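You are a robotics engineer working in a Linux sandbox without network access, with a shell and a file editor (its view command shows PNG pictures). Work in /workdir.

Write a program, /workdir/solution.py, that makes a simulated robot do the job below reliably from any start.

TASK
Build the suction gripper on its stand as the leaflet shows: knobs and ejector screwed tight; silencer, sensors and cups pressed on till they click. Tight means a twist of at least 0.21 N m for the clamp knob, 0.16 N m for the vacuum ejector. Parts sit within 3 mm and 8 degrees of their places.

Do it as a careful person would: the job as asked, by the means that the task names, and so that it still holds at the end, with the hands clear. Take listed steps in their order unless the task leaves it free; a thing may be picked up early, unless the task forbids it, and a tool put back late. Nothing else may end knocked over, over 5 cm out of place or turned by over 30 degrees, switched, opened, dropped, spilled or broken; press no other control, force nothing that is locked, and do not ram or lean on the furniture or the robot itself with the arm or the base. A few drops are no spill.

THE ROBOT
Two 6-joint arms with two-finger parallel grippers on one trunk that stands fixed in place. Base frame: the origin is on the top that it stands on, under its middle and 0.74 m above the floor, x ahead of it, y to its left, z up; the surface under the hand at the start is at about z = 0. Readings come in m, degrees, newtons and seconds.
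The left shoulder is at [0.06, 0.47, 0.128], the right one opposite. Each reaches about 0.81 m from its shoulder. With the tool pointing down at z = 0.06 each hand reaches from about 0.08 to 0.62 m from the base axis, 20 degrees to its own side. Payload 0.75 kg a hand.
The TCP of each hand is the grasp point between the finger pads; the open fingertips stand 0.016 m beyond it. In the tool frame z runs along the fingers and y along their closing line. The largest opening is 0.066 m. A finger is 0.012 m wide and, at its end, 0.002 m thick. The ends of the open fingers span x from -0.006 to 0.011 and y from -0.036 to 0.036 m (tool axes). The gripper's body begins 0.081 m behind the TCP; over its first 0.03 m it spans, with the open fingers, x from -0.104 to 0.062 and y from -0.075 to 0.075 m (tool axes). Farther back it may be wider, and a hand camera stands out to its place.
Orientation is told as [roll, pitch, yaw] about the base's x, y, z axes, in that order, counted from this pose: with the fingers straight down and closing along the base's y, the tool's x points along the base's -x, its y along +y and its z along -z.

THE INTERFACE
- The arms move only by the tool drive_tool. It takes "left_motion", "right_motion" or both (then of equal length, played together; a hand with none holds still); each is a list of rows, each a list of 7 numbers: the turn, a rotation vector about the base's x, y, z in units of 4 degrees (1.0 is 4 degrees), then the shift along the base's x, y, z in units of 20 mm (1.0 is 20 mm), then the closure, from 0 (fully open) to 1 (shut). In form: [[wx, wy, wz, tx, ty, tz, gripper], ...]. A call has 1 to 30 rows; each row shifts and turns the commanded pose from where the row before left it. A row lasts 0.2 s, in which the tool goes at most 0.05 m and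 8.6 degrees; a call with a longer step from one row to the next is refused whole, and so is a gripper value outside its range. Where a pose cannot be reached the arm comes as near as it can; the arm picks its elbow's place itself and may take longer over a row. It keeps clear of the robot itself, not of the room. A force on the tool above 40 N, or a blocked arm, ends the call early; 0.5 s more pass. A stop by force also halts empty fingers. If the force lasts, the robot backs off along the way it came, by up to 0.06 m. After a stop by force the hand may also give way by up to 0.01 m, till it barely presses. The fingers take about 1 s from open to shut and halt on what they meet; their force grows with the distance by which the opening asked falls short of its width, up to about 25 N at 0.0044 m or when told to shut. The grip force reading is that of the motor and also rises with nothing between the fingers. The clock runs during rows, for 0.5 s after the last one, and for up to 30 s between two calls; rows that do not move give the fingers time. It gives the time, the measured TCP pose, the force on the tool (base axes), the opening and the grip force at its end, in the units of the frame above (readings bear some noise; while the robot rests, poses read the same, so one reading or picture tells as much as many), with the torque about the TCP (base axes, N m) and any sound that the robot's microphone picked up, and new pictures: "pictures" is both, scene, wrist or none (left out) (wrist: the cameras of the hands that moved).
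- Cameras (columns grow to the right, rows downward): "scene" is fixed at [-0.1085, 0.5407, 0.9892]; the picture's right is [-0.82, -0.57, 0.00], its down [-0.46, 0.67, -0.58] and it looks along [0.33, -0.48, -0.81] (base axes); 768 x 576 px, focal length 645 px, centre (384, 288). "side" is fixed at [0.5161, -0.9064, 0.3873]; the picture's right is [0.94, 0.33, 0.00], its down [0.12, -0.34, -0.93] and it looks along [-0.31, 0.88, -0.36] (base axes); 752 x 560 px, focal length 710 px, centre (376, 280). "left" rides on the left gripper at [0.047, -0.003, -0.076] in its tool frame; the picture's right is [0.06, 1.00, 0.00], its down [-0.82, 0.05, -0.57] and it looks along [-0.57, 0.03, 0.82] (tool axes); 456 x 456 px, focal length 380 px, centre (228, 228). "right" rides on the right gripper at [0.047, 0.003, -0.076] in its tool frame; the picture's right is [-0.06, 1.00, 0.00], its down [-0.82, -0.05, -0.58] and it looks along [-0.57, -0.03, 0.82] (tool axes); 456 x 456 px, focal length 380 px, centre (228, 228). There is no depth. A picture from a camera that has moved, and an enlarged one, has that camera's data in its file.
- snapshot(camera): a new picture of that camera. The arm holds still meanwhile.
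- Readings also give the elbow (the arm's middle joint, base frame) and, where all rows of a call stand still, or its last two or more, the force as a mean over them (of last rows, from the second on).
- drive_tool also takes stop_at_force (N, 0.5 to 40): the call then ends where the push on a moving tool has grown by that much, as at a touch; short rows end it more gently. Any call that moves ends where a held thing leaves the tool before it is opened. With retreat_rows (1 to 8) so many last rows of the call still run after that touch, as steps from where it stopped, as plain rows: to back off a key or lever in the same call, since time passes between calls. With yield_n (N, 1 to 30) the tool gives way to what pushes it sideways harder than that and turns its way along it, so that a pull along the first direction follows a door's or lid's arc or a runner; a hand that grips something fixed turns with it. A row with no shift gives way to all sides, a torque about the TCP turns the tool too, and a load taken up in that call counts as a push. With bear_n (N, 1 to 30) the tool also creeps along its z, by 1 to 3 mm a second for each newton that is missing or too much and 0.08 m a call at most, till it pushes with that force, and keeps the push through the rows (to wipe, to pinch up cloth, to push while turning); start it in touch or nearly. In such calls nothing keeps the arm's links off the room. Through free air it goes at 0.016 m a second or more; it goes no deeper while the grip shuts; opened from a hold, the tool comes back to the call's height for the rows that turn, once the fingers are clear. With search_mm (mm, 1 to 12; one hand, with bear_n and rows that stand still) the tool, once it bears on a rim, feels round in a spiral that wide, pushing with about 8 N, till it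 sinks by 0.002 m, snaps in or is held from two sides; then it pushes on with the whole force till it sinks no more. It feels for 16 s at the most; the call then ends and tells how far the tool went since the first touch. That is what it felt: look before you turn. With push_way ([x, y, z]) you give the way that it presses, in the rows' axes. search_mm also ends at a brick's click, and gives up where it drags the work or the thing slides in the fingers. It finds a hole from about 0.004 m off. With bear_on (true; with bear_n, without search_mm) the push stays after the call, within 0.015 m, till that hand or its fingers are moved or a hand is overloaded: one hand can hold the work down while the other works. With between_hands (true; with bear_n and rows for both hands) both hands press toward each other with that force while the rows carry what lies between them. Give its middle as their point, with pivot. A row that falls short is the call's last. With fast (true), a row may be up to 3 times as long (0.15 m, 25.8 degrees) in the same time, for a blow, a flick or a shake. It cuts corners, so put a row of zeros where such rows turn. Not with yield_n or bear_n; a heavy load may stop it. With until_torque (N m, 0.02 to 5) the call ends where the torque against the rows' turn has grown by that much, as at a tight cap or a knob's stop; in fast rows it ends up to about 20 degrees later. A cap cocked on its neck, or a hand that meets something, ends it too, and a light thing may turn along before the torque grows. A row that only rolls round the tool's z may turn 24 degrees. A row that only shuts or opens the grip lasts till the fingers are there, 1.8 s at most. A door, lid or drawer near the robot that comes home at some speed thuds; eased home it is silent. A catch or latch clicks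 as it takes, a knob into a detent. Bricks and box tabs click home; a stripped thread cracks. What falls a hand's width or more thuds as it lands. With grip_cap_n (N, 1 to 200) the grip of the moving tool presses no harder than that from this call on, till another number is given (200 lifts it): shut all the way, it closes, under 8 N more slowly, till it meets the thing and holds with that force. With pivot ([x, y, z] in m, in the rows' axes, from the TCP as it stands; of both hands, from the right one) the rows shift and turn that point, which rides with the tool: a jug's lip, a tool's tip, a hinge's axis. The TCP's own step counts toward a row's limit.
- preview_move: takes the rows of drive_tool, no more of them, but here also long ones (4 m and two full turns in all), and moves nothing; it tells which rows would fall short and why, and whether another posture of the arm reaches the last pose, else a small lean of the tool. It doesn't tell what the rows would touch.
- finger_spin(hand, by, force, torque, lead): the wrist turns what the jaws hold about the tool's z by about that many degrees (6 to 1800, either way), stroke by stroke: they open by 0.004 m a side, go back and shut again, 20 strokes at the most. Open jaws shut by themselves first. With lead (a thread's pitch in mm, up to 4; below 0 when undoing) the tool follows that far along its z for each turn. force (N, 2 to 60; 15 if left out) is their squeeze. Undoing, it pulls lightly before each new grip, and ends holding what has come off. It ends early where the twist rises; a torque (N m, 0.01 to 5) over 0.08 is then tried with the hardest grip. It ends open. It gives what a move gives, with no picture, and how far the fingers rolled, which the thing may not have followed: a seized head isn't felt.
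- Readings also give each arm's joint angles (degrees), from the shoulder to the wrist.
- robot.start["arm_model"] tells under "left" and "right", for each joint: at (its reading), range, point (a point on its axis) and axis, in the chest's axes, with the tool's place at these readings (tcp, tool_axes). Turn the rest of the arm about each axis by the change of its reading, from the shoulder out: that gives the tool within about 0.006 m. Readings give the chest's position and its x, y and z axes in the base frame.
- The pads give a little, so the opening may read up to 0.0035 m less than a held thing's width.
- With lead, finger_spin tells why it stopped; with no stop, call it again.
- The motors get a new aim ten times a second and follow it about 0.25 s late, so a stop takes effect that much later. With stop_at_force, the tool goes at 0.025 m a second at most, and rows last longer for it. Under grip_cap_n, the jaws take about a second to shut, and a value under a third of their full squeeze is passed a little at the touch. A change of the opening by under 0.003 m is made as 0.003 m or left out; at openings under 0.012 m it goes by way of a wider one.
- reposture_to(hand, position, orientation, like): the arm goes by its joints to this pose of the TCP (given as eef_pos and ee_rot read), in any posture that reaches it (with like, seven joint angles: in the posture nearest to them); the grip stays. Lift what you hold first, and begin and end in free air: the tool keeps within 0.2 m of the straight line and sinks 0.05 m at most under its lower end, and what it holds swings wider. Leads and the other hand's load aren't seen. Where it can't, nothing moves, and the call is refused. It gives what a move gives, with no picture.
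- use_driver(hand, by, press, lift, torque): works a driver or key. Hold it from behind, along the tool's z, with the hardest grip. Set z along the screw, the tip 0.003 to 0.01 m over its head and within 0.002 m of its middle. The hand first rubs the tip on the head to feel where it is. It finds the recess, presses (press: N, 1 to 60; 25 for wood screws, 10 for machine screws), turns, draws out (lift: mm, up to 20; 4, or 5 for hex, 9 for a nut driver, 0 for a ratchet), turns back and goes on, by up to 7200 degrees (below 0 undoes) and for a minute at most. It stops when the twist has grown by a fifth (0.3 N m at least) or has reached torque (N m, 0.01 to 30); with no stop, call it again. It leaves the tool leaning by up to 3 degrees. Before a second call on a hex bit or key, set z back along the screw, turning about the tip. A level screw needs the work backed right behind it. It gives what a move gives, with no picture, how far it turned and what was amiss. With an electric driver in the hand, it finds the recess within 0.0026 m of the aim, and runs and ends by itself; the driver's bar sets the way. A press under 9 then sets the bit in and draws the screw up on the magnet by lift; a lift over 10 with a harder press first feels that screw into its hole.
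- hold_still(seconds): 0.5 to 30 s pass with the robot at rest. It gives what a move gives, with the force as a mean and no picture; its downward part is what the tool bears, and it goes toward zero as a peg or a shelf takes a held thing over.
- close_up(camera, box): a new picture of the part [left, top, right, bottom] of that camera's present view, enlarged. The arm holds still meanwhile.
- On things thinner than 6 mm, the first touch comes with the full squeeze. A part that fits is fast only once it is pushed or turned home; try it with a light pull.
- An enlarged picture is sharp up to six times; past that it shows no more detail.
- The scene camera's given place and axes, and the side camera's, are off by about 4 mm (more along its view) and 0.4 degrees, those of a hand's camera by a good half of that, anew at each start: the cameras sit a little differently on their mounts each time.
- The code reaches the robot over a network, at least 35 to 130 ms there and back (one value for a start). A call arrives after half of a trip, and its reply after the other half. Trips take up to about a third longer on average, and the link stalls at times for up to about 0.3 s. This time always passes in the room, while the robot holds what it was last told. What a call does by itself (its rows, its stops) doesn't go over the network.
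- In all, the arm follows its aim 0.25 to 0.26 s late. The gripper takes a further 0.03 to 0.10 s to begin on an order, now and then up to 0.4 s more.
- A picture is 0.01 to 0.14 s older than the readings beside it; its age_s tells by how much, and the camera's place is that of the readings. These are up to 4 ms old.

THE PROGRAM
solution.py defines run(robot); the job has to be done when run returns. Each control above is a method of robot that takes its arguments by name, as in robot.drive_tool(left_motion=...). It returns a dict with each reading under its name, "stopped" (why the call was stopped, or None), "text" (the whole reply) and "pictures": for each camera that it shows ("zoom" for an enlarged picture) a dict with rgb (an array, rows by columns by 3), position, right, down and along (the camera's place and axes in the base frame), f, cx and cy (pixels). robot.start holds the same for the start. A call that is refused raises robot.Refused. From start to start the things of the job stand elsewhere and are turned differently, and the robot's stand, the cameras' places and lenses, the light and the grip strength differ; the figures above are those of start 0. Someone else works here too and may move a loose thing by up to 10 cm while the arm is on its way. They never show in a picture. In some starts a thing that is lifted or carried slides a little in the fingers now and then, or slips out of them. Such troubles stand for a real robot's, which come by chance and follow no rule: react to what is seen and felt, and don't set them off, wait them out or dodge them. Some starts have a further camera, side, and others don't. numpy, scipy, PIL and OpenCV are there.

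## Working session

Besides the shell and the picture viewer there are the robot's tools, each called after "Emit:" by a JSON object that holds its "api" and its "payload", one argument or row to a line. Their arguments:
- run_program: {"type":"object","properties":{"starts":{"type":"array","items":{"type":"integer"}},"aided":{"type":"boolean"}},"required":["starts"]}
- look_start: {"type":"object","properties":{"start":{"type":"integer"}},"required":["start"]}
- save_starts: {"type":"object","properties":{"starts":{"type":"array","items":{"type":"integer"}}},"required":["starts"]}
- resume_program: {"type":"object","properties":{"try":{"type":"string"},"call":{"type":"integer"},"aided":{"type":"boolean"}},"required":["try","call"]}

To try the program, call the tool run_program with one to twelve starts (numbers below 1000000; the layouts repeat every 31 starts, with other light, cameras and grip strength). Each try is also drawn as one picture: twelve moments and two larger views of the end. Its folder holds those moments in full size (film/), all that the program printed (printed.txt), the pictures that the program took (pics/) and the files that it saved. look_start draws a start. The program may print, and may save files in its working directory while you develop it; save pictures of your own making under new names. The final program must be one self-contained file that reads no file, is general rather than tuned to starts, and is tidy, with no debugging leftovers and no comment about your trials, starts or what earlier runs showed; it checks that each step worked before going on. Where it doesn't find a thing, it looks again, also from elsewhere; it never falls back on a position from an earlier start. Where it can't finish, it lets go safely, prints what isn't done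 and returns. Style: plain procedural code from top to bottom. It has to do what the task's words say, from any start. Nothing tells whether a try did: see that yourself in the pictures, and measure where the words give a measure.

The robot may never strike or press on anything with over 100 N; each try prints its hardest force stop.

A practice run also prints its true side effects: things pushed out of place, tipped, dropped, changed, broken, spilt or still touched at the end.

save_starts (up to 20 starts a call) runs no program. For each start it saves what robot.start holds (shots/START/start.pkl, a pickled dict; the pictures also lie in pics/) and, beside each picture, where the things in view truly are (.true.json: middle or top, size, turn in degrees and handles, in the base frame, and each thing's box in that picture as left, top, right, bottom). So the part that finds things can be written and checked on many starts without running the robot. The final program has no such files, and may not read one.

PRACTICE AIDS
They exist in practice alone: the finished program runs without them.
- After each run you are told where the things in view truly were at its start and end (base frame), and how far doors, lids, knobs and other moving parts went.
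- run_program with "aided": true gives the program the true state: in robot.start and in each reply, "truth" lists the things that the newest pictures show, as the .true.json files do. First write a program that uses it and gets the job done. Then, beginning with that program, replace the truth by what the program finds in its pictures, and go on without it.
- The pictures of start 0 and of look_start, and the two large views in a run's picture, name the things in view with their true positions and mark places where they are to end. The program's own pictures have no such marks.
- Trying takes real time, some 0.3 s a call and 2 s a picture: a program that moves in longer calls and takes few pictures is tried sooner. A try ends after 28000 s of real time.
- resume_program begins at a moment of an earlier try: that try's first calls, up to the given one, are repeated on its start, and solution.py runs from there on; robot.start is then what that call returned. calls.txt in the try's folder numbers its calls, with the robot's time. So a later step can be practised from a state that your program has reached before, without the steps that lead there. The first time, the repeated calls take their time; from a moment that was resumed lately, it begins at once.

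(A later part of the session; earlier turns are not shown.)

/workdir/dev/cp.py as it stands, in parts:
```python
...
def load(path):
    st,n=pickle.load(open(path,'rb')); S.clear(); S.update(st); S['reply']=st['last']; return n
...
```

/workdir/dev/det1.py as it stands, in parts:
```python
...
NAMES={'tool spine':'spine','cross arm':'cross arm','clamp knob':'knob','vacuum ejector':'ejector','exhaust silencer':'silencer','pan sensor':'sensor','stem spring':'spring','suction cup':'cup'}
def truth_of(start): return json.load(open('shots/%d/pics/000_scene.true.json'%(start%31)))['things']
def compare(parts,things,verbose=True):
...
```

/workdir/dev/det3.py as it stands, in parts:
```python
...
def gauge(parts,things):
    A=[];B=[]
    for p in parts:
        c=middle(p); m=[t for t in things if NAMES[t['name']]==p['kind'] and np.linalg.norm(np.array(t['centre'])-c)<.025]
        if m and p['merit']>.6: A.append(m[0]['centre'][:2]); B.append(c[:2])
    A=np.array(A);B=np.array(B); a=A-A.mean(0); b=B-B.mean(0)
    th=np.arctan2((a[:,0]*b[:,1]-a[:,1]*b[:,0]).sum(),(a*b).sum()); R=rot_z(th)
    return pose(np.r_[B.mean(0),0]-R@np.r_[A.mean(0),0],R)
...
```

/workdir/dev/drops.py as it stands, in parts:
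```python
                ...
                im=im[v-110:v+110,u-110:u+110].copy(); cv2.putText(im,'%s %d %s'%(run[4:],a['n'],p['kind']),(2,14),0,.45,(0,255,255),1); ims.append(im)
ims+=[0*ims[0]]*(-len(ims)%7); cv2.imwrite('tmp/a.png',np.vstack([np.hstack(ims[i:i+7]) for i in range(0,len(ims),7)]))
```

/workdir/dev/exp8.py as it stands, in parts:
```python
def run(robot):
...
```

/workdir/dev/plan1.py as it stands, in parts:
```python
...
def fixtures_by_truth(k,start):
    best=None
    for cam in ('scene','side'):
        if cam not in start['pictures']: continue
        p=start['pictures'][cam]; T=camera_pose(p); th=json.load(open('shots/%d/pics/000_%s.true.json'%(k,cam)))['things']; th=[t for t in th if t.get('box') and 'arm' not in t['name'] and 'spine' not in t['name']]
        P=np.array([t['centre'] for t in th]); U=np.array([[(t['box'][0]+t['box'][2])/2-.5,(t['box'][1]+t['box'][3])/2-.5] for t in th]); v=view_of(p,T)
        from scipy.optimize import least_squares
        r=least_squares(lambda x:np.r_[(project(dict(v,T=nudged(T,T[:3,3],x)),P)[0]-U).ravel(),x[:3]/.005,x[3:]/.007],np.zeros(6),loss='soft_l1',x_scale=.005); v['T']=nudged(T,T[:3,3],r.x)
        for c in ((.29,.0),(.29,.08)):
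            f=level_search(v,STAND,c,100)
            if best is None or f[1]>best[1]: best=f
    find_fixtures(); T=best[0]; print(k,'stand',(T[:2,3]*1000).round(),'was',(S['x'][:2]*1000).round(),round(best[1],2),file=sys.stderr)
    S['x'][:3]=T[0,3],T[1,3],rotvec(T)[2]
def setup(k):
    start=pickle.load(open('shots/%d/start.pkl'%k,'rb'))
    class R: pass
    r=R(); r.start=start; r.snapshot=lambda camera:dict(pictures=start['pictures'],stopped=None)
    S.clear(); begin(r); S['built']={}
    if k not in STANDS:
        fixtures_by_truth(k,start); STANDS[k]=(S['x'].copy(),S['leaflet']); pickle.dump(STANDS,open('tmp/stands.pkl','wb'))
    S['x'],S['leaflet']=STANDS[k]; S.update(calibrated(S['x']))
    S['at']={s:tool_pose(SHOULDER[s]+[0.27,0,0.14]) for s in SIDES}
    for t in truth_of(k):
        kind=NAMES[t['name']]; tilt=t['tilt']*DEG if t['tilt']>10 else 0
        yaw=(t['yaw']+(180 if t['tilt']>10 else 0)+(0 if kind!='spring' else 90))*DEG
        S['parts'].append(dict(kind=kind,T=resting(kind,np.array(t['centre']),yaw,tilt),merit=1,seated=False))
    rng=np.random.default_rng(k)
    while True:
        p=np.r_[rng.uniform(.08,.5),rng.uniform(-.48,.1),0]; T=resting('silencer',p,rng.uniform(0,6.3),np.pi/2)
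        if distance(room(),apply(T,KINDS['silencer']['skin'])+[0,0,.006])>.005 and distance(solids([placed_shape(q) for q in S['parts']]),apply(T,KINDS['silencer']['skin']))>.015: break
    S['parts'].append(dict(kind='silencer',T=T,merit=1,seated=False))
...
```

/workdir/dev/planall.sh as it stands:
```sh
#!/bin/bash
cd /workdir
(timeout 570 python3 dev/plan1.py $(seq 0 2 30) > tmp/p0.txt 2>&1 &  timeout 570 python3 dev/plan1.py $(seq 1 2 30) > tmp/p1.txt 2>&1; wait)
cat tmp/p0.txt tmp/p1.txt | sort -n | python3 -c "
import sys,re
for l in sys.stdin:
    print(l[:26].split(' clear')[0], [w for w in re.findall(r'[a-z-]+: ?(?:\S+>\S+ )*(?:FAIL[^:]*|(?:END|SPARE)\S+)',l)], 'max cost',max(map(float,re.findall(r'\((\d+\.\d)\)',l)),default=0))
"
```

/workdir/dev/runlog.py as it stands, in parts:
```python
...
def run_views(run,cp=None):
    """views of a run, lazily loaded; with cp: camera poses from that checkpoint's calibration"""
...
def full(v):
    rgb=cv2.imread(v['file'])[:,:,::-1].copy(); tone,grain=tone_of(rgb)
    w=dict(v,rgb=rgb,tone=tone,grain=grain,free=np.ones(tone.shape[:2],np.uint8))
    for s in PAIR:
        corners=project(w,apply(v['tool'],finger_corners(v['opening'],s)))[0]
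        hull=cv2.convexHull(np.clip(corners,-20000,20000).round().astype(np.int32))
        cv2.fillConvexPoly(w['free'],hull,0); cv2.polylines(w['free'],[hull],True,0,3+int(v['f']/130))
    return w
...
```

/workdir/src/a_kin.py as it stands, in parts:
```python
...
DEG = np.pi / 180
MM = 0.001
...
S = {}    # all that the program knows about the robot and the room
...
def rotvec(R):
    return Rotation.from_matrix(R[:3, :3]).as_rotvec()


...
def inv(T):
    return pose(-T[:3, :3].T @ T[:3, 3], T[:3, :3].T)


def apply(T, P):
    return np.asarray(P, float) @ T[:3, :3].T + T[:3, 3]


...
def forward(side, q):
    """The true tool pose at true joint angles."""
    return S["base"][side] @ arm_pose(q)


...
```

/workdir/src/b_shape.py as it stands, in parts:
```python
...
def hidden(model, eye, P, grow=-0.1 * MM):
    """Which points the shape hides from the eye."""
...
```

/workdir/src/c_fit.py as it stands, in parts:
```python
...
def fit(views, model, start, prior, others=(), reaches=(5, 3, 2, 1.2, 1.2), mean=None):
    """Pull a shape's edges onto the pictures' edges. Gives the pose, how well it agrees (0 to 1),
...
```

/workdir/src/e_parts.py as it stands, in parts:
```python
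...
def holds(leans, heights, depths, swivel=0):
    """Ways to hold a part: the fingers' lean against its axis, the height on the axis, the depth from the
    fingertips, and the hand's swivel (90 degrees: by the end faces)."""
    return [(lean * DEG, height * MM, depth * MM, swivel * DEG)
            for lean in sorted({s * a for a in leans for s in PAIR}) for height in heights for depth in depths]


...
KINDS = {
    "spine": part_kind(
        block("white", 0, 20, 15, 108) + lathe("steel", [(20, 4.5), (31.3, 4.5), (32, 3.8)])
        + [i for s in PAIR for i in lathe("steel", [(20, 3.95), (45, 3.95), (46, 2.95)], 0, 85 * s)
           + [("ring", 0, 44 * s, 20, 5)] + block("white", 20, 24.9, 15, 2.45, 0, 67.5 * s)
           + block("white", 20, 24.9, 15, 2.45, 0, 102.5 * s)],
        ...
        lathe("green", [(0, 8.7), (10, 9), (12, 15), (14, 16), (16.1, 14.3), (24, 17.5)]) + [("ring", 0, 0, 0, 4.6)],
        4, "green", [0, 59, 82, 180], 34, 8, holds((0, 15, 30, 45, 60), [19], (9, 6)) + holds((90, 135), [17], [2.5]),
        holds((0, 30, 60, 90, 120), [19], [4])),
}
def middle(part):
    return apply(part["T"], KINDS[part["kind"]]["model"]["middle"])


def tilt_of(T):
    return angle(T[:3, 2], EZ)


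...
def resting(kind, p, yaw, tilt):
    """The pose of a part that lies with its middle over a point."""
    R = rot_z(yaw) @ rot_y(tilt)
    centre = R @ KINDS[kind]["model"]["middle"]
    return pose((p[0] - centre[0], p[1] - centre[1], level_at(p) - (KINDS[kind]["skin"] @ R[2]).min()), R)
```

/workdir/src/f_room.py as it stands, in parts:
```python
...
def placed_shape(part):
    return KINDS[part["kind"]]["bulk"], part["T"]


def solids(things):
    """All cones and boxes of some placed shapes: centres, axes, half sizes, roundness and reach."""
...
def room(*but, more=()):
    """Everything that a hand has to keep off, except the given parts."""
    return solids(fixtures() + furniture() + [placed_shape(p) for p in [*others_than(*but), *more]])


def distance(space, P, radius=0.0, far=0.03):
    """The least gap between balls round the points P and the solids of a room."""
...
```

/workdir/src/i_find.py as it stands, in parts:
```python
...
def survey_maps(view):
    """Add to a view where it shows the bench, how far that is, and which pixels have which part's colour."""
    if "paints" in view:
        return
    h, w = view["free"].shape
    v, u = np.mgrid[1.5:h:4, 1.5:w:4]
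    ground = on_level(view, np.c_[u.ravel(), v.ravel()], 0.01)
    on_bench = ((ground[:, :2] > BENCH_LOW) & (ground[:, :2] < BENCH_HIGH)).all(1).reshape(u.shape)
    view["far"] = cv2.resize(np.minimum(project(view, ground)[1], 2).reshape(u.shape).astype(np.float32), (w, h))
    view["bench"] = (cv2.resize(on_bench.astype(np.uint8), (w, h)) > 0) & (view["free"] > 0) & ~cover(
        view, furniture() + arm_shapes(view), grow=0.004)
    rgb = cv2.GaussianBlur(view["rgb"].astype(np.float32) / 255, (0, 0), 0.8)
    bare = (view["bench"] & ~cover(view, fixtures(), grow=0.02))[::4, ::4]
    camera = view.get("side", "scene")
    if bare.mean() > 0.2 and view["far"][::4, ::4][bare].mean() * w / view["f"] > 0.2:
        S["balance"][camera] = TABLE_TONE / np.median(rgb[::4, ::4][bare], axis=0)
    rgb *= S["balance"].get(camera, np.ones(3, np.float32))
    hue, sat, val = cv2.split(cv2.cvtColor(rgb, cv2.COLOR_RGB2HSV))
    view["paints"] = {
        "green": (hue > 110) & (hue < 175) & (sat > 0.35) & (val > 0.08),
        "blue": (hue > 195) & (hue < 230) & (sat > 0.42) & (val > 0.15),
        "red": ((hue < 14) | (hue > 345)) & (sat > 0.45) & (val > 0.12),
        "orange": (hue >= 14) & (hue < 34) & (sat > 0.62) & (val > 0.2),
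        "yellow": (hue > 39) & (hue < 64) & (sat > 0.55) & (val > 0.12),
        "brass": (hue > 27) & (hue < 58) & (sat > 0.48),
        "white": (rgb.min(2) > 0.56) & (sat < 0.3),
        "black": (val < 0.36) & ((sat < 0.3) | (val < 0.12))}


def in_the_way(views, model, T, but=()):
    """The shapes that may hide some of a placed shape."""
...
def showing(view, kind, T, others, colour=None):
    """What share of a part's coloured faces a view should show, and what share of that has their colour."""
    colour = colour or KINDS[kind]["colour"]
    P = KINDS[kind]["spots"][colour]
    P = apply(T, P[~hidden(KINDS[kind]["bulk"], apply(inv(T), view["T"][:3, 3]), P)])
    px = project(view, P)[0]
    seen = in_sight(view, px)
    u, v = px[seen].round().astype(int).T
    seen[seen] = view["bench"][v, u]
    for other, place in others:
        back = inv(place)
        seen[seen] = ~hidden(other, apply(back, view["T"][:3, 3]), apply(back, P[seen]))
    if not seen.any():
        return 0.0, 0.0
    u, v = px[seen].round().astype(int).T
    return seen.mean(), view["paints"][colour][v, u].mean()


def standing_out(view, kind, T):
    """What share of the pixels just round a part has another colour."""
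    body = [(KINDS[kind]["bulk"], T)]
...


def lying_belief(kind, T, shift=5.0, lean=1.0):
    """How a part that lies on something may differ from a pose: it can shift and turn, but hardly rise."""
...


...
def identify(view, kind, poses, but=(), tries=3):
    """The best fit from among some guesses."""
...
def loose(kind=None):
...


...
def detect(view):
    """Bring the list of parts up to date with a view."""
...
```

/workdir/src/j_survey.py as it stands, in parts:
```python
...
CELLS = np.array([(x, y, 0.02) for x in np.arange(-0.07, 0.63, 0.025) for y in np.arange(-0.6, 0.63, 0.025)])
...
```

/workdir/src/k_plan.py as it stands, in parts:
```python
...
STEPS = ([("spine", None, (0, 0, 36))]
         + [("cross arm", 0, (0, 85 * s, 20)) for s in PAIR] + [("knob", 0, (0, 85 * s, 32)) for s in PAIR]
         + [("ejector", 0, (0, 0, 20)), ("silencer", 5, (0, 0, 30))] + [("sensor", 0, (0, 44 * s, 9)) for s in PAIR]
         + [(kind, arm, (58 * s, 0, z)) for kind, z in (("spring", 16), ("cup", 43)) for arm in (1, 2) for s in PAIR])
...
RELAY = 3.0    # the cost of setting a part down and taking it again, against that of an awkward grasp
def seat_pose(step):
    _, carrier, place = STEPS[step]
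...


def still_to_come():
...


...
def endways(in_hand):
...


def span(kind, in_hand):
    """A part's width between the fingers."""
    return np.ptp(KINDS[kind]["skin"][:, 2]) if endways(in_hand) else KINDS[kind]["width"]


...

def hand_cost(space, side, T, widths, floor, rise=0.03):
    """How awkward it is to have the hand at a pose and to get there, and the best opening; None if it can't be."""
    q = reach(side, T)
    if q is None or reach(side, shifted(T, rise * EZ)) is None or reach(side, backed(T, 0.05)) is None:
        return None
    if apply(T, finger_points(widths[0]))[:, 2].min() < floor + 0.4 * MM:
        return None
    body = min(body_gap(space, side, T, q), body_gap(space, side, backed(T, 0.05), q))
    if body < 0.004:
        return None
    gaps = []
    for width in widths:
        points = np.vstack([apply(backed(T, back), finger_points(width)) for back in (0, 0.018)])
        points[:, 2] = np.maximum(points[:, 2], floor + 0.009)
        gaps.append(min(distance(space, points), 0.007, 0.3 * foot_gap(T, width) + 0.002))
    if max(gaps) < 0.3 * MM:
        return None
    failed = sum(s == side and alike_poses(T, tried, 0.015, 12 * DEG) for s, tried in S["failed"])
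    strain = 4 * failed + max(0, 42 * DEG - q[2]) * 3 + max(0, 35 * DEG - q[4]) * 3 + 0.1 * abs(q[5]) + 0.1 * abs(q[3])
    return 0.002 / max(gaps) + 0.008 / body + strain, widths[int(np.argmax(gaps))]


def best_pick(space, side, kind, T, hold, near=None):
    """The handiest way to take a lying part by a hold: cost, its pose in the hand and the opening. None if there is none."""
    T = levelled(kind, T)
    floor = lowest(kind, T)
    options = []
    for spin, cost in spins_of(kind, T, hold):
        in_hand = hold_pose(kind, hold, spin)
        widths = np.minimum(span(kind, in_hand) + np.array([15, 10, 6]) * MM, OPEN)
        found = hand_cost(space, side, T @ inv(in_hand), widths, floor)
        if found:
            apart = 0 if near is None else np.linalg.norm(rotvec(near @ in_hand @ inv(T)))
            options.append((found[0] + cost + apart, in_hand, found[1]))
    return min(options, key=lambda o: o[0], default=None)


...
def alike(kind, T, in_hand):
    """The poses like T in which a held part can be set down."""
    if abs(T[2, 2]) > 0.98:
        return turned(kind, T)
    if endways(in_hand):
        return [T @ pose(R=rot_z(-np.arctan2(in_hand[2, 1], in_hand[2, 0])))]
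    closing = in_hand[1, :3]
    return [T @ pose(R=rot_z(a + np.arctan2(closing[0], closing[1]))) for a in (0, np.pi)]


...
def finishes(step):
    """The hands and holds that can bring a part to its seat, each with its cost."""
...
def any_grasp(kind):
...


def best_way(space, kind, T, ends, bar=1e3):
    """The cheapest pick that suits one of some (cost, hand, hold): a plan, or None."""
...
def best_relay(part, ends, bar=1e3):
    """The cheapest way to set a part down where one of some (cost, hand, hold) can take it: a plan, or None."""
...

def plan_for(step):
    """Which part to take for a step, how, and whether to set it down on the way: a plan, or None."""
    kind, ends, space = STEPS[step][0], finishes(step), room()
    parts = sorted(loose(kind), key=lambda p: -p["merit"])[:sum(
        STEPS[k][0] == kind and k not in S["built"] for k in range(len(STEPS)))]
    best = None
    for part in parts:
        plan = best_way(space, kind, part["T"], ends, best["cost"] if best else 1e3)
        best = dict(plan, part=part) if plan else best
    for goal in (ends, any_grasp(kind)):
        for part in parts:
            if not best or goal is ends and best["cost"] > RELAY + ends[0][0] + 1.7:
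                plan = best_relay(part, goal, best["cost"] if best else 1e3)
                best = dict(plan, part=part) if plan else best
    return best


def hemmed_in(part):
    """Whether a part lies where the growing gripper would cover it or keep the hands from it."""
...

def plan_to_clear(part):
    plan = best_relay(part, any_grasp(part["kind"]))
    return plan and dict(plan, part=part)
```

```bash
cd /workdir && grep -E "^(11|14|27) " tmp/p0.txt tmp/p1.txt | cut -c1-700; python3 - <<'E'
import sys; sys.path.insert(0,'dev')
from det1 import *
cases=[(11,432,-283),(27,229,-57),(21,270,-190),(25,100,0)]
ims=[]
for cam in ('scene','side'):
  for k,x,y in cases:
    try:
        th=json.load(open('shots/%d/pics/000_%s.true.json'%(k,cam)))['things']
        t=min(th,key=lambda t:np.hypot(t['centre'][0]*1000-x,t['centre'][1]*1000-y)); b=t['box']; u,v=(b[0]+b[2])//2,(b[1]+b[3])//2
        im=cv2.imread('shots/%d/pics/000_%s.png'%(k,cam)); im=cv2.copyMakeBorder(im,50,50,50,50,0)[int(v)+10:int(v)+90,int(u)+10:int(u)+90]
        im=cv2.resize(im,(320,320),interpolation=cv2.INTER_CUBIC); cv2.putText(im,'%d %s t%d y%d'%(k,t['name'],t['tilt'],t['yaw']),(2,14),0,.5,(0,255,255),1); ims.append(im); print(k,t)
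    except Exception as e: ims.append(np.zeros((320,320,3),np.uint8))
cv2.imwrite('tmp/a.png',np.vstack([np.hstack(ims[i:i+4]) for i in range(0,8,4)]))
E
```

```text
tmp/p0.txt:14 [318  58] 19 moves 24s clear-spr:l+0/9>19,8,t0(4.8) clear-eje:SPAREl+90/5>18,-1,t90(11.6) clear-sil:r-60/5>13,-3,t0(7.8) spi: l+0/8(1.4) cro: FAIL[([317, 331, 25], 0), ([281, 257, 25], 0)] cro: FAIL[([317, 331, 25], 0), ([281, 257, 25], 0)] kno: l+0/8(1.1) kno: l+0/8(1.1) eje: l+45/8>19,0,t0(8.2) l+0/11(1.2) sil: r-90/5>19,-1,t90(10.2) r+60/5(3.2) sen: r+60/4(3.8) sen: FAIL[] spr: l+0/9(1.1) spr: l-20/9(1.7) spr: r+0/9(1.1) spr: r+0/9(1.2) cup: l+0/9(1.2) cup: r-30/9(2.1) cup: r+0/9(1.3) cup: r+0/9(1.2)
tmp/p1.txt:11 [319  60] 19 moves 19s clear-spr:r+0/9>15,2,t0(4.7) spi: l+0/8(1.2) cro: l+0/6(1.5) cro: l+0/6(1.7) kno: l+0/8(1.1) kno: l+0/8(1.2) eje: r+90/8>20,-21,t90(9.3) r-50/8>9,-5,t0(6.9) l+0/11(1.6) sil: r+45/5(2.9) sen: r+60/4(4.6) sen: FAIL[([432, -283, 7], 90)] spr: l+0/9(1.1) spr: l-20/9(1.8) spr: r+0/9(1.2) spr: r+0/9(1.4) cup: l+0/9(1.2) cup: l-15/9(1.6) cup: r+0/9(1.3) cup: r+0/9(1.2)
tmp/p1.txt:27 [269 110] 19 moves 19s clear-cup:FAIL([-40, -167, 19], 146) clear-sil:r+90/5>12,0,t90(9.2) spi: l+0/8(1.3) cro: l+0/6(1.4) cro: l+0/6(1.7) kno: l+0/8(1.4) kno: l+0/8(1.8) eje: l+45/8>41,16,t0(6.7) l+0/11(1.1) sil: r+52/5(3.1) sen: r-60/4(3.0) sen: l+52/4(3.2) spr: l-45/4(2.7) spr: r+35/9(2.3) spr: r-20/9(1.8) spr: r+0/9(1.2) cup: l-45/9(2.7) cup: r-45/9(2.6) cup: r-15/9(1.7) cup: FAIL[([229, -57, 19], 146)]
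11 {'name': 'pan sensor', 'centre': [0.432, -0.283, 0.008], 'size': [0.016, 0.016, 0.053], 'yaw': 100.0, 'tilt': 90, 'foot_top_z': [0.0, 0.016], 'box': [428, 170, 448, 191]}
27 {'name': 'suction cup', 'centre': [0.229, -0.057, 0.02], 'size': [0.035, 0.035, 0.024], 'yaw': 161.0, 'tilt': 146, 'foot_top_z': [-0.003, 0.042], 'box': [405, 319, 424, 338]}
21 {'name': 'suction cup', 'centre': [0.323, -0.152, 0.024], 'size': [0.035, 0.035, 0.024], 'yaw': 100.0, 'tilt': 1, 'foot_top_z': [0.012, 0.037], 'box': [306, 360, 325, 379]}
25 {'name': 'suction cup', 'centre': [0.138, 0.009, 0.012], 'size': [0.035, 0.035, 0.024], 'yaw': -30.0, 'tilt': 180, 'foot_top_z': [0.0, 0.024], 'box': [409, 320, 433, 344]}
11 {'name': 'pan sensor', 'centre': [0.432, -0.283, 0.008], 'size': [0.016, 0.016, 0.053], 'yaw': 100.0, 'tilt': 90, 'foot_top_z': [0.0, 0.016], 'box': [243, 235, 255, 251]}
27 {'name': 'suction cup', 'centre': [0.229, -0.057, 0.02], 'size': [0.035, 0.035, 0.024], 'yaw': 161.0, 'tilt': 146, 'foot_top_z': [-0.003, 0.042], 'box': [394, 261, 414, 285]}
21 {'name': 'suction cup', 'centre': [0.323, -0.152, 0.024], 'size': [0.035, 0.035, 0.024], 'yaw': 100.0, 'tilt': 1, 'foot_top_z': [0.012, 0.037], 'box': [364, 314, 381, 329]}
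25 {'name': 'suction cup', 'centre': [0.138, 0.009, 0.012], 'size': [0.035, 0.035, 0.024], 'yaw': -30.0, 'tilt': 180, 'foot_top_z': [0.0, 0.024], 'box': [375, 267, 398, 289]}
```

View /workdir/tmp/a.png

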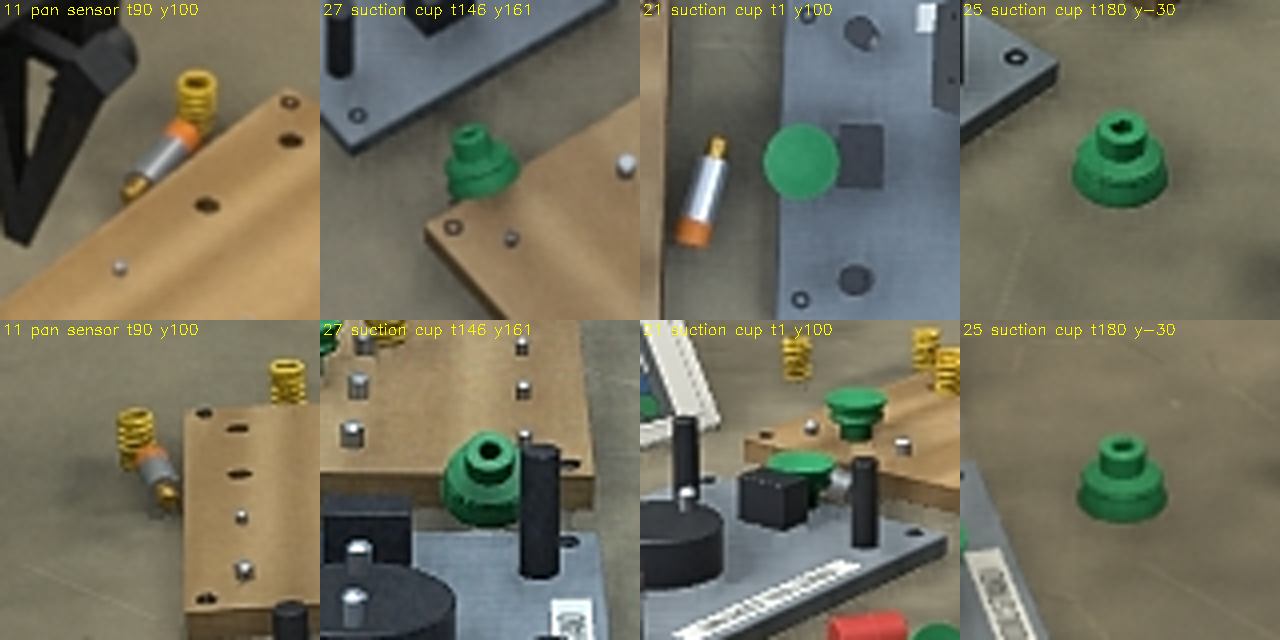

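```bash
cd /workdir && python3 - <<'E'
def sub(path,a,b):
    s=open(path).read(); assert s.count(a)==1,(path,a,s.count(a)); open(path,'w').write(s.replace(a,b))
sub('src/e_parts.py','''        4, "green", [0, 59, 82, 180], 34, 8, holds((0, 15, 30, 45, 60), [19], (9, 6)) + holds((90, 135), [17], [2.5]),
''','''        4, "green", [0, 59, 82, 150, 180], 34, 8,
        holds((0, 15, 30, 45, 60), [19], (9, 6)) + holds([90], [17], [2.5]) + holds((125, 140), [3.5], [4]),
''')
sub('src/k_plan.py','''    return np.ptp(KINDS[kind]["skin"][:, 2]) if endways(in_hand) else KINDS[kind]["width"]
''','''    if endways(in_hand):
        return np.ptp(KINDS[kind]["skin"][:, 2])
    by_neck = kind == "cup" and apply(inv(in_hand), [0.004, 0, 0.012])[2] < 0.009
    return 0.018 if by_neck else KINDS[kind]["width"]
''')
E
cat > tmp/t.py <<'E'
import sys; sys.path.insert(0,'dev')
from plan1 import *
setup(14)
for q in loose():
    if hemmed_in(q):
        p=plan_to_clear(q); q['T']=p['spot']
p=plan_for(0); p['part'].update(T=seat_pose(0),seated=True); S['built'][0]=p['part']
for p in S['parts']: print(p['kind'],((middle(p)-S['stand'][:3,3])*1000).round(),round(tilt_of(p['T'])/DEG))
print(finishes(1)); 
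for p in loose('cross arm'): print([best_pick(room(),'left','cross arm',p['T'],h) is not None for h in KINDS['cross arm']['holds']], rotvec(p['T'])/DEG)
print([t for t in truth_of(14) if 'arm' in t['name']])
E
python3 tmp/t.py
```

```text
spine [ 0.  0. 59.] 0
cross arm [ -2. 272.  26.] 0
spring [-129.   21.   13.] 0
spring [-137. -192.   13.] 0
cross arm [-38. 198.  26.] 0
spring [-117. -230.   13.] 0
spring [ -29. -150.   13.] 0
knob [106. 366.  10.] 0
cup [ 183. -329.   12.] 0
cup [ 158. -216.   12.] 0
knob [-46. 512.  10.] 0
sensor [-247. -304.    8.] 90
cup [  98. -447.   12.] 0
cup [-121. -140.   12.] 0
ejector [-129.  -59.   14.] 90
silencer [ 142. -138.    9.] 90
silencer [-189.  -99.   12.] 0
[(np.float64(0.8434156136675985), 'left', (0.0, 0.01, 0.006, 0.0)), (np.float64(1.240478314374211), 'left', (0.2617993877991494, 0.01, 0.0047, 0.0)), (np.float64(1.2878782844895214), 'left', (-0.2617993877991494, 0.01, 0.0047, 0.0)), (np.float64(1.6407587342678647), 'left', (0.5235987755982988, 0.01, 0.004, 0.0)), (np.float64(1.7543943498959327), 'left', (-0.5235987755982988, 0.01, 0.004, 0.0))]
[False, False, False, False, False] [ 0.  0. 82.]
[False, False, False, False, False] [ 0.  0. 85.]
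[{'name': 'cross arm', 'centre': [0.317, 0.331, 0.025], 'size': [0.026, 0.146, 0.051], 'yaw': 82.0, 'tilt': 0, 'foot_top_z': [0.0, 0.051], 'box': [312, 173, 379, 213]}, {'name': 'cross arm', 'centre': [0.281, 0.257, 0.025], 'size': [0.026, 0.146, 0.051], 'yaw': 85.0, 'tilt': 0, 'foot_top_z': [0.0, 0.051], 'box': [316, 198, 384, 242]}]
```

```bash
cd /workdir && python3 - <<'E'
def sub(path,a,b):
    s=open(path).read(); assert s.count(a)==1,(path,a,s.count(a)); open(path,'w').write(s.replace(a,b))
sub('dev/plan1.py',"""        S['parts'].append(dict(kind=kind,T=resting(""","""        if kind=='cross arm' and t['size'][0]<t['size'][1] or kind=='spine' and t['size'][0]>t['size'][1]: yaw=(t['yaw']+90)*DEG
        S['parts'].append(dict(kind=kind,T=resting(""")
s=open('src/k_plan.py').read()
a=s.index('def plan_for'); 
s=s[:a]+'''def plan_to_clear(part):
    plan = best_relay(part, any_grasp(part["kind"]))
    return plan and dict(plan, part=part)


def plan_to_make_room(shapes, but):
    """A plan that takes away the nearest loose part round some placed shapes, or None."""
    space = solids(shapes)
    gaps = [(distance(space, apply(p["T"], KINDS[p["kind"]]["skin"]), far=0.05), p) for p in loose() if p is not but]
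    plans = (plan_to_clear(p) for gap, p in sorted(gaps, key=lambda g: g[0]) if gap < 0.04)
    return next((plan for plan in plans if plan), None)


def plan_for(step):
    """Which part to take for a step, how, and whether to set it down on the way: a plan, or None."""
    kind, ends, space = STEPS[step][0], finishes(step), room()
    if not ends:
        return plan_to_make_room([(KINDS[kind]["bulk"], seat_pose(step))], None)
    parts = sorted(loose(kind), key=lambda p: -p["merit"])[:sum(p["kind"] == kind for p in still_to_come())]
    best = None
    for part in parts:
        plan = best_way(space, kind, part["T"], ends, best["cost"] if best else 1e3)
        best = dict(plan, part=part) if plan else best
    for goal in (ends, any_grasp(kind)):
        for part in parts:
            if not best or goal is ends and best["cost"] > RELAY + ends[0][0] + 1.7:
                plan = best_relay(part, goal, best["cost"] if best else 1e3)
                best = dict(plan, part=part) if plan else best
    for part in parts:
        best = best or plan_to_make_room([placed_shape(part)], part)
    return best


def hemmed_in(part):
    """Whether a part lies where the growing gripper would cover it or keep the hands from it."""
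    kind, later = part["kind"], still_to_come()
    if (abs(apply(inv(S["stand"]), middle(part))[:2]) > (0.14, 0.18)).any() or KINDS[kind]["spins"]:
        return False
    near = distance(solids([placed_shape(p) for p in later]), apply(part["T"], KINDS[kind]["skin"])) < 0.012
    return near or best_way(room(more=later), kind, part["T"], any_grasp(kind), 3.2 + tilt_of(part["T"])) is None
'''
open('src/k_plan.py','w').write(s)
E
bash dev/planall.sh; grep -E "^(7|15|27|24) " tmp/p0.txt tmp/p1.txt | cut -c1-800
```

```text
0 [270  10] 19 moves 15s c [] max cost 10.5
1 [319 -38] 23 moves 23s c [] max cost 9.1
2 [270  10] 23 moves 22s c [] max cost 9.6
3 [319  60] 23 moves 27s c [] max cost 11.4
4 [266 107] 22 moves 24s c [] max cost 10.1
5 [318 -38] 25 moves 23s c ['clear-eje:ENDr+90/8>19,-13,t90(11.8)'] max cost 11.8
6 [271   8] 21 moves 21s c [] max cost 8.8
7 [319  58] 21 moves 19s c ['clear-sen:ENDr-90/5>47,-19,t90(12.2)'] max cost 12.2
8 [320 -41] 22 moves 18s c [] max cost 10.4
9 [320 -40] 22 moves 17s c [] max cost 9.4
10 [318  11] 22 moves 17s  [] max cost 9.4
11 [319  60] 20 moves 20s  ['sen: r+0/9>47,-21,t0(5.0) FAIL[([432, -283, 7], 90)] spr'] max cost 9.3
12 [319 -38] 22 moves 17s  [] max cost 8.9
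13 [269  58] 20 moves 20s  [] max cost 8.9
14 [318  58] 21 moves 22s  ['clear-eje:SPAREl+90/5>18,-1,t90(11.6)', 'sen: FAIL[] spr'] max cost 11.6
15 [319 110] 23 moves 29s  [] max cost 10.9
16 [269 111] 20 moves 18s  [] max cost 10.5
17 [218 108] 23 moves 32s  [] max cost 10.2
18 [319 -38] 21 moves 17s  [] max cost 7.2
19 [320 -39] 24 moves 23s  ['clear-cup:SPAREr-30/4>15,-1,t0(8.6)'] max cost 10.1
20 [319  61] 19 moves 16s  [] max cost 8.2
21 [319 -39] 24 moves 21s  ['clear-sen:ENDr-90/5>21,-15,t90(12.9)'] max cost 12.9
22 [318 109] 19 moves 15s  [] max cost 7.0
23 [319 -41] 23 moves 22s  [] max cost 9.7
24 [319  60] 21 moves 20s  [] max cost 11.4
25 [268 110] 22 moves 28s  ['sen: SPAREr-90/4>13,-20,t90(14.4)'] max cost 14.4
26 [220  59] 21 moves 20s  [] max cost 10.0
27 [269 110] 20 moves 25s  [] max cost 11.1
28 [319  58] 21 moves 20s  [] max cost 10.0
29 [319 -38] 22 moves 19s  [] max cost 9.4
30 [265  56] 22 moves 38s  ['spr: SPAREr+30/4>41,-23,t0(8.4)'] max cost 11.5
tmp/p0.txt:24 [319  60] 21 moves 20s spi: l+0/8(1.7) cro: l+0/6(1.4) cro: l+0/6(1.5) kno: l+0/8(1.2) kno: l+0/8(1.2) eje: r+45/8>15,-1,t0(7.6) l+0/11(1.1) sil: r+45/5(3.3) sen: r+70/4>15,-10,t90(9.7) r-52/4(2.8) sen: r+90/4>47,-19,t90(9.8) r+45/4(2.8) spr: l-35/9(2.2) spr: r-35/9(2.3) spr: r+0/9(1.7) spr: r+52/4(3.0) cup: l+15/9(2.6) cup: r-30/9(2.2) cup: r+0/9(1.3) cup: r-140/4>16,-22,t90(11.4) r+45/9(2.9)
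tmp/p1.txt:7 [319  58] 21 moves 19s clear-sen:ENDr-90/5>47,-19,t90(12.2) clear-cup:r-140/4>17,-1,t90(11.5) spi: l+0/8(1.3) cro: l+0/6(1.5) cro: l-30/4(3.3) kno: l+0/8(1.1) kno: l+0/8>13,10,t0(5.3) r+0/8(1.1) eje: l-50/8>19,8,t0(6.7) l+0/11(1.1) sil: r+45/5(3.9) sen: r+45/4(2.9) sen: r+60/4(3.3) spr: l+0/9(1.1) spr: l-20/9(1.6) spr: r+0/9(1.1) spr: r+0/9(1.2) cup: r-45/9(2.7) cup: r+30/9(2.2) cup: r+45/9(2.8) cup: r+60/9(3.2)
tmp/p1.txt:15 [319 110] 23 moves 29s clear-cup:l-140/4>18,13,t90(10.9) clear-eje:l-90/8>10,-4,t90(9.0) clear-sil:l+90/3>20,5,t90(10.5) spi: l+0/8(1.3) cro: l+0/6(1.5) cro: l+0/6(1.6) kno: l+0/8(1.1) kno: l+0/8(1.1) eje: r+45/8>11,-3,t0(6.8) l+0/11(1.4) sil: l+45/5(2.8) sen: r+90/4>13,-13,t90(10.0) r-60/4(3.3) sen: r+90/4>13,-8,t90(9.8) r+45/4(3.1) spr: l+0/9(1.1) spr: r-45/4(2.6) spr: r-20/9(1.7) spr: r+0/9(1.2) cup: l+0/9(1.1) cup: r-45/9(2.6) cup: r-15/9(1.6) cup: l+45/9(2.8)
tmp/p1.txt:27 [269 110] 20 moves 25s clear-cup:r-125/4>13,0,t90(11.1) clear-sil:r+90/5>14,-2,t90(9.0) spi: l+0/8(1.2) cro: l+0/6(1.5) cro: l+0/6(2.5) kno: l+0/8(1.4) kno: l+0/8(1.8) eje: l+45/8>41,16,t0(6.7) l+0/11(1.1) sil: r+52/5(3.0) sen: r-60/4(3.0) sen: l+52/4(3.2) spr: l-45/4(2.7) spr: r+35/9(2.3) spr: r-20/9(1.8) spr: r+0/9(1.2) cup: l-45/9(2.7) cup: r-45/9(2.6) cup: r-15/9(1.7) cup: l+30/9(3.4)
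```

```bash
cd /workdir && python3 - <<'E'
def sub(path,a,b):
    s=open(path).read(); assert s.count(a)==1,(path,a,s.count(a)); open(path,'w').write(s.replace(a,b))
sub('src/k_plan.py','''def hand_cost(space, side, T, widths, floor, rise=0.03):
    """How awkward it is to have the hand at a pose and to get there, and the best opening; None if it can't be."""''','''def hand_cost(space, side, T, widths, floor, rise=0.03, graze=0.0):
    """How awkward it is to have the hand at a pose and to get there, and the best opening; None if it can't be.
    The fingers' sloping backs may graze things by so much."""''')
sub('src/k_plan.py','gaps.append(min(distance(space, points), 0.007,','gaps.append(min(distance(space, points) + graze, 0.007,')
sub('src/k_plan.py','''        found = hand_cost(space, side, T @ inv(in_hand), widths, floor)
''','''        found = hand_cost(space, side, T @ inv(in_hand), widths, floor, graze=2 * MM * (hold in KINDS[kind]["spare"]))
''')
E
python3 dev/plan1.py 11 | cut -c1-500; ls -d runs/0{07,08,12}_*; ls runs/007_*/cp_* runs/008_*/cp_* | tr '\n' ' '; cat dev/show.py
```

```text
11 [319  60] 21 moves 21s clear-spr:r+0/9>15,2,t0(4.7) spi: l+0/8(1.3) cro: l+0/6(1.5) cro: l+0/6(1.5) kno: l+0/8(1.1) kno: l+0/8(1.2) eje: r+90/8>20,-21,t90(9.3) r-50/8>9,-5,t0(6.9) l+0/11(1.6) sil: r+45/5(2.9) sen: r+60/4(4.6) sen: SPAREr+60/4>45,-19,t90(13.1) r+45/4(2.8) spr: l+0/9(1.1) spr: l-20/9(1.8) spr: r+0/9(1.1) spr: r+0/9(1.2) cup: l+0/9(1.2) cup: l-15/9(1.6) cup: r+0/9(1.3) cup: r+0/9(1.2)
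runs/007_start0
runs/007_start15
runs/007_start2
runs/007_start24
runs/007_start27
runs/007_start3
runs/008_start0
runs/008_start11
runs/008_start4
runs/012_start1
runs/012_start2
runs/012_start3
runs/012_start4
runs/007_start0/cp_47.pkl runs/007_start15/cp_48.pkl runs/007_start2/cp_50.pkl runs/007_start24/cp_47.pkl runs/007_start27/cp_44.pkl runs/007_start3/cp_45.pkl runs/008_start0/cp_106.pkl runs/008_start0/cp_112.pkl runs/008_start0/cp_116.pkl runs/008_start0/cp_126.pkl runs/008_start0/cp_137.pkl runs/008_start0/cp_139.pkl runs/008_start0/cp_49.pkl runs/008_start0/cp_59.pkl runs/008_start0/cp_68.pkl runs/008_start0/cp_72.pkl runs/008_start0/cp_83.pkl runs/008_start0/cp_92.pkl runs/008_start0/cp_96.pkl runs/008_start11/cp_50.pkl runs/008_start11/cp_57.pkl runs/008_start11/cp_63.pkl runs/008_start11/cp_67.pkl runs/008_start11/cp_78.pkl runs/008_start11/cp_85.pkl runs/008_start11/cp_89.pkl runs/008_start4/cp_105.pkl runs/008_start4/cp_109.pkl runs/008_start4/cp_121.pkl runs/008_start4/cp_128.pkl runs/008_start4/cp_130.pkl runs/008_start4/cp_43.pkl runs/008_start4/cp_54.pkl runs/008_start4/cp_63.pkl runs/008_start4/cp_67.pkl runs/008_start4/cp_79.pkl runs/008_start4/cp_85.pkl runs/008_start4/cp_89.pkl runs/008_start4/cp_96.pkl from runlog import *
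import sys
def overlay(run,n,scale=2):
    out=[]; V=run_views(run)
    for i,v in enumerate(V):
        if v['n'] in n:
            w=full(v); parts=v['parts']
            items=[(STAND,v['fx']['stand'],(0,255,255))]+[(KINDS[p['kind']]['model'],p['T'],(255,0,255)) for p in parts]
            im=draw(w,items,scale); cv2.putText(im,'%d'%v['n'],(4,20),0,.7,(0,255,0),2); out.append(im)
    return out
if __name__=='__main__':
    ims=overlay(sys.argv[1],list(map(int,sys.argv[3:])),float(sys.argv[2])); c=int(1900//ims[0].shape[1])
    c=min(c,len(ims)); ims+=[0*ims[0]]*(-len(ims)%c); cv2.imwrite('tmp/a.png',np.vstack([np.hstack(ims[i:i+c]) for i in range(0,len(ims),c)]))
```

```bash
cd /workdir && python3 - <<'E'
def sub(path,a,b):
    s=open(path).read(); assert s.count(a)==1,(path,a,s.count(a)); open(path,'w').write(s.replace(a,b))
sub('src/i_find.py','''    P = apply(T, P[~hidden(KINDS[kind]["bulk"], apply(inv(T), view["T"][:3, 3]), P)])
''','''    P = apply(T, P[~hidden(KINDS[kind]["bulk"], apply(inv(T), view["T"][:3, 3]), P)] * [0.78, 0.78, 1])
''')
sub('src/i_find.py','"white": (rgb.min(2) > 0.56) & (sat < 0.3),','"white": (rgb.min(2) > 0.53) & (sat < 0.3),')
E
cat > dev/det4.py <<'E'
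# features of every identify() result in a replay of the survey views, labelled by the truth
from det3 import *
import det3,runlog
G=identify.__globals__
def feats(run):
    rec=[]; _id=G['identify']
    def spy(view,kind,poses,but=(),tries=3):
        p=_id(view,kind,poses,but,tries)
        if p:
            m=KINDS[kind]['model']; others=in_the_way([view],m,p['T'],but); f=fit([view],m,p['T'],lying_belief(kind,p['T']),others,reaches=(1.2,))
            sh,col=showing(view,kind,p['T'],others); br=showing(view,kind,p['T'],others,'brass') if kind in('knob','sensor','ejector') else (0,0)
            rec.append(dict(kind=kind,c=middle(p),tilt=tilt_of(p['T'])/DEG,agree=f[1],count=f[2],share=sh,colour=col,out=standing_out(view,kind,p['T']),brass=br,merit=p['merit'],again=bool(but),n=view['n'],run=run,T=p['T'],mmpx=1000*np.linalg.norm(middle(p)-view['T'][:3,3])/view['f']))
        return p
    G['identify']=spy
    cp=min(glob.glob(run+'/cp_*'),key=lambda f:int(f.split('cp_')[1][:-4])); st,last=pickle.load(open(cp,'rb')); S.clear(); S.update(st); S['balance']={}; S['parts']=[]; S.setdefault('held',dict(left=None,right=None))
    S.setdefault('open_cells',np.ones(len(CELLS))); S.setdefault('unseen',np.zeros(len(CELLS)))
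    for v in run_views(run):
        if v['f']>500 or v['n']>last: continue
        v['tool']=forward(v['side'],v['q']+S['offsets'][v['side']]); v['T']=v['tool']@S['mount'][v['side']]
        detect(full(v))
    G['identify']=_id
    things=truth_of(int(run.split('start')[1])); g=gauge(S['parts'],things); things=[dict(t,centre=apply(g,t['centre']).round(4).tolist()) for t in things]
    for r in rec:
        m=[t for t in things if NAMES[t['name']]==r['kind'] and np.linalg.norm(np.array(t['centre'])-r['c'])<.012]
        r['true']=bool(m); r['tilt_ok']=bool(m) and abs(m[0]['tilt']-r['tilt'])<12
    print(run,'; '.join(compare(S['parts'],things,verbose=False)),'| low:',[(p['kind'],round(float(p['merit']),2)) for p in S['parts'] if p['merit']<.6],flush=True)
    return rec
if __name__=='__main__':
    runs=sorted(r for k in sys.argv[2:] for r in glob.glob('runs/%s_*'%k)); i=int(sys.argv[1])
    pickle.dump([r for run in runs[i::2] for r in feats(run)],open('tmp/feat%d.pkl'%i,'wb'))
E
(python3 dev/det4.py 0 007 008 012 & python3 dev/det4.py 1 007 008 012; wait) 2>&1 | sort
```

```text
runs/007_start0 EXTRA silencer [190 126  21] t89 m0.45 | low: [('sensor', 0.48), ('silencer', 0.45)]
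runs/007_start15 EXTRA silencer [ 374 -334    8] t89 m0.69 | low: [('sensor', 0.51)]
runs/007_start2 EXTRA silencer [ 215 -223   22] t90 m0.53 | low: [('silencer', 0.53), ('sensor', 0.47)]
runs/007_start24 BAD ejector [ 8 -4  0] t89/90 dy179 m0.42; BAD knob [ 4 -7  0] t0/0 dy0 m0.42; EXTRA silencer [ 372 -230   22] t89 m0.40 | low: [('ejector', 0.42), ('sensor', 0.48), ('silencer', 0.4), ('knob', 0.42)]
runs/007_start27 EXTRA silencer [158 112   9] t89 m0.69 | low: [('sensor', 0.54), ('knob', 0.49)]
runs/007_start3 EXTRA silencer [ 500 -328    9] t89 m0.59; MISSING clamp knob [0.4656, 0.1691, 0.01] t0 | low: [('silencer', 0.59)]
runs/008_start0 EXTRA silencer [ 402 -273    9] t90 m0.71 | low: [('knob', 0.52)]
runs/008_start11 EXTRA silencer [446 -18   8] t90 m0.77 | low: []
runs/008_start4 BAD knob [-3 -8  0] t0/0 dy0 m0.41; EXTRA silencer [299 173  20] t90 m0.66; MISSING clamp knob [0.3417, 0.5361, 0.01] t0 | low: [('knob', 0.41)]
runs/012_start1 EXTRA knob [ 435 -358   12] t54 m0.41; EXTRA silencer [345  16  21] t89 m0.42 | low: [('silencer', 0.42), ('knob', 0.41)]
runs/012_start2 BAD knob [3 1 2] t54/0 dy0 m0.58; EXTRA silencer [ 214 -225   22] t89 m0.53 | low: [('knob', 0.58), ('silencer', 0.53), ('sensor', 0.47), ('sensor', 0.42)]
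runs/012_start3 BAD knob [0 1 2] t53/0 dy0 m0.69; EXTRA silencer [ 502 -328    8] t89 m0.63 | low: []
runs/012_start4 BAD cross arm [ 1 -8  1] t0/0 dy0 m0.53; EXTRA cross arm [353 453  26] t0 m0.70; EXTRA silencer [299 175  20] t90 m0.59 | low: [('cross arm', 0.53), ('sensor', 0.46), ('silencer', 0.59)]
```

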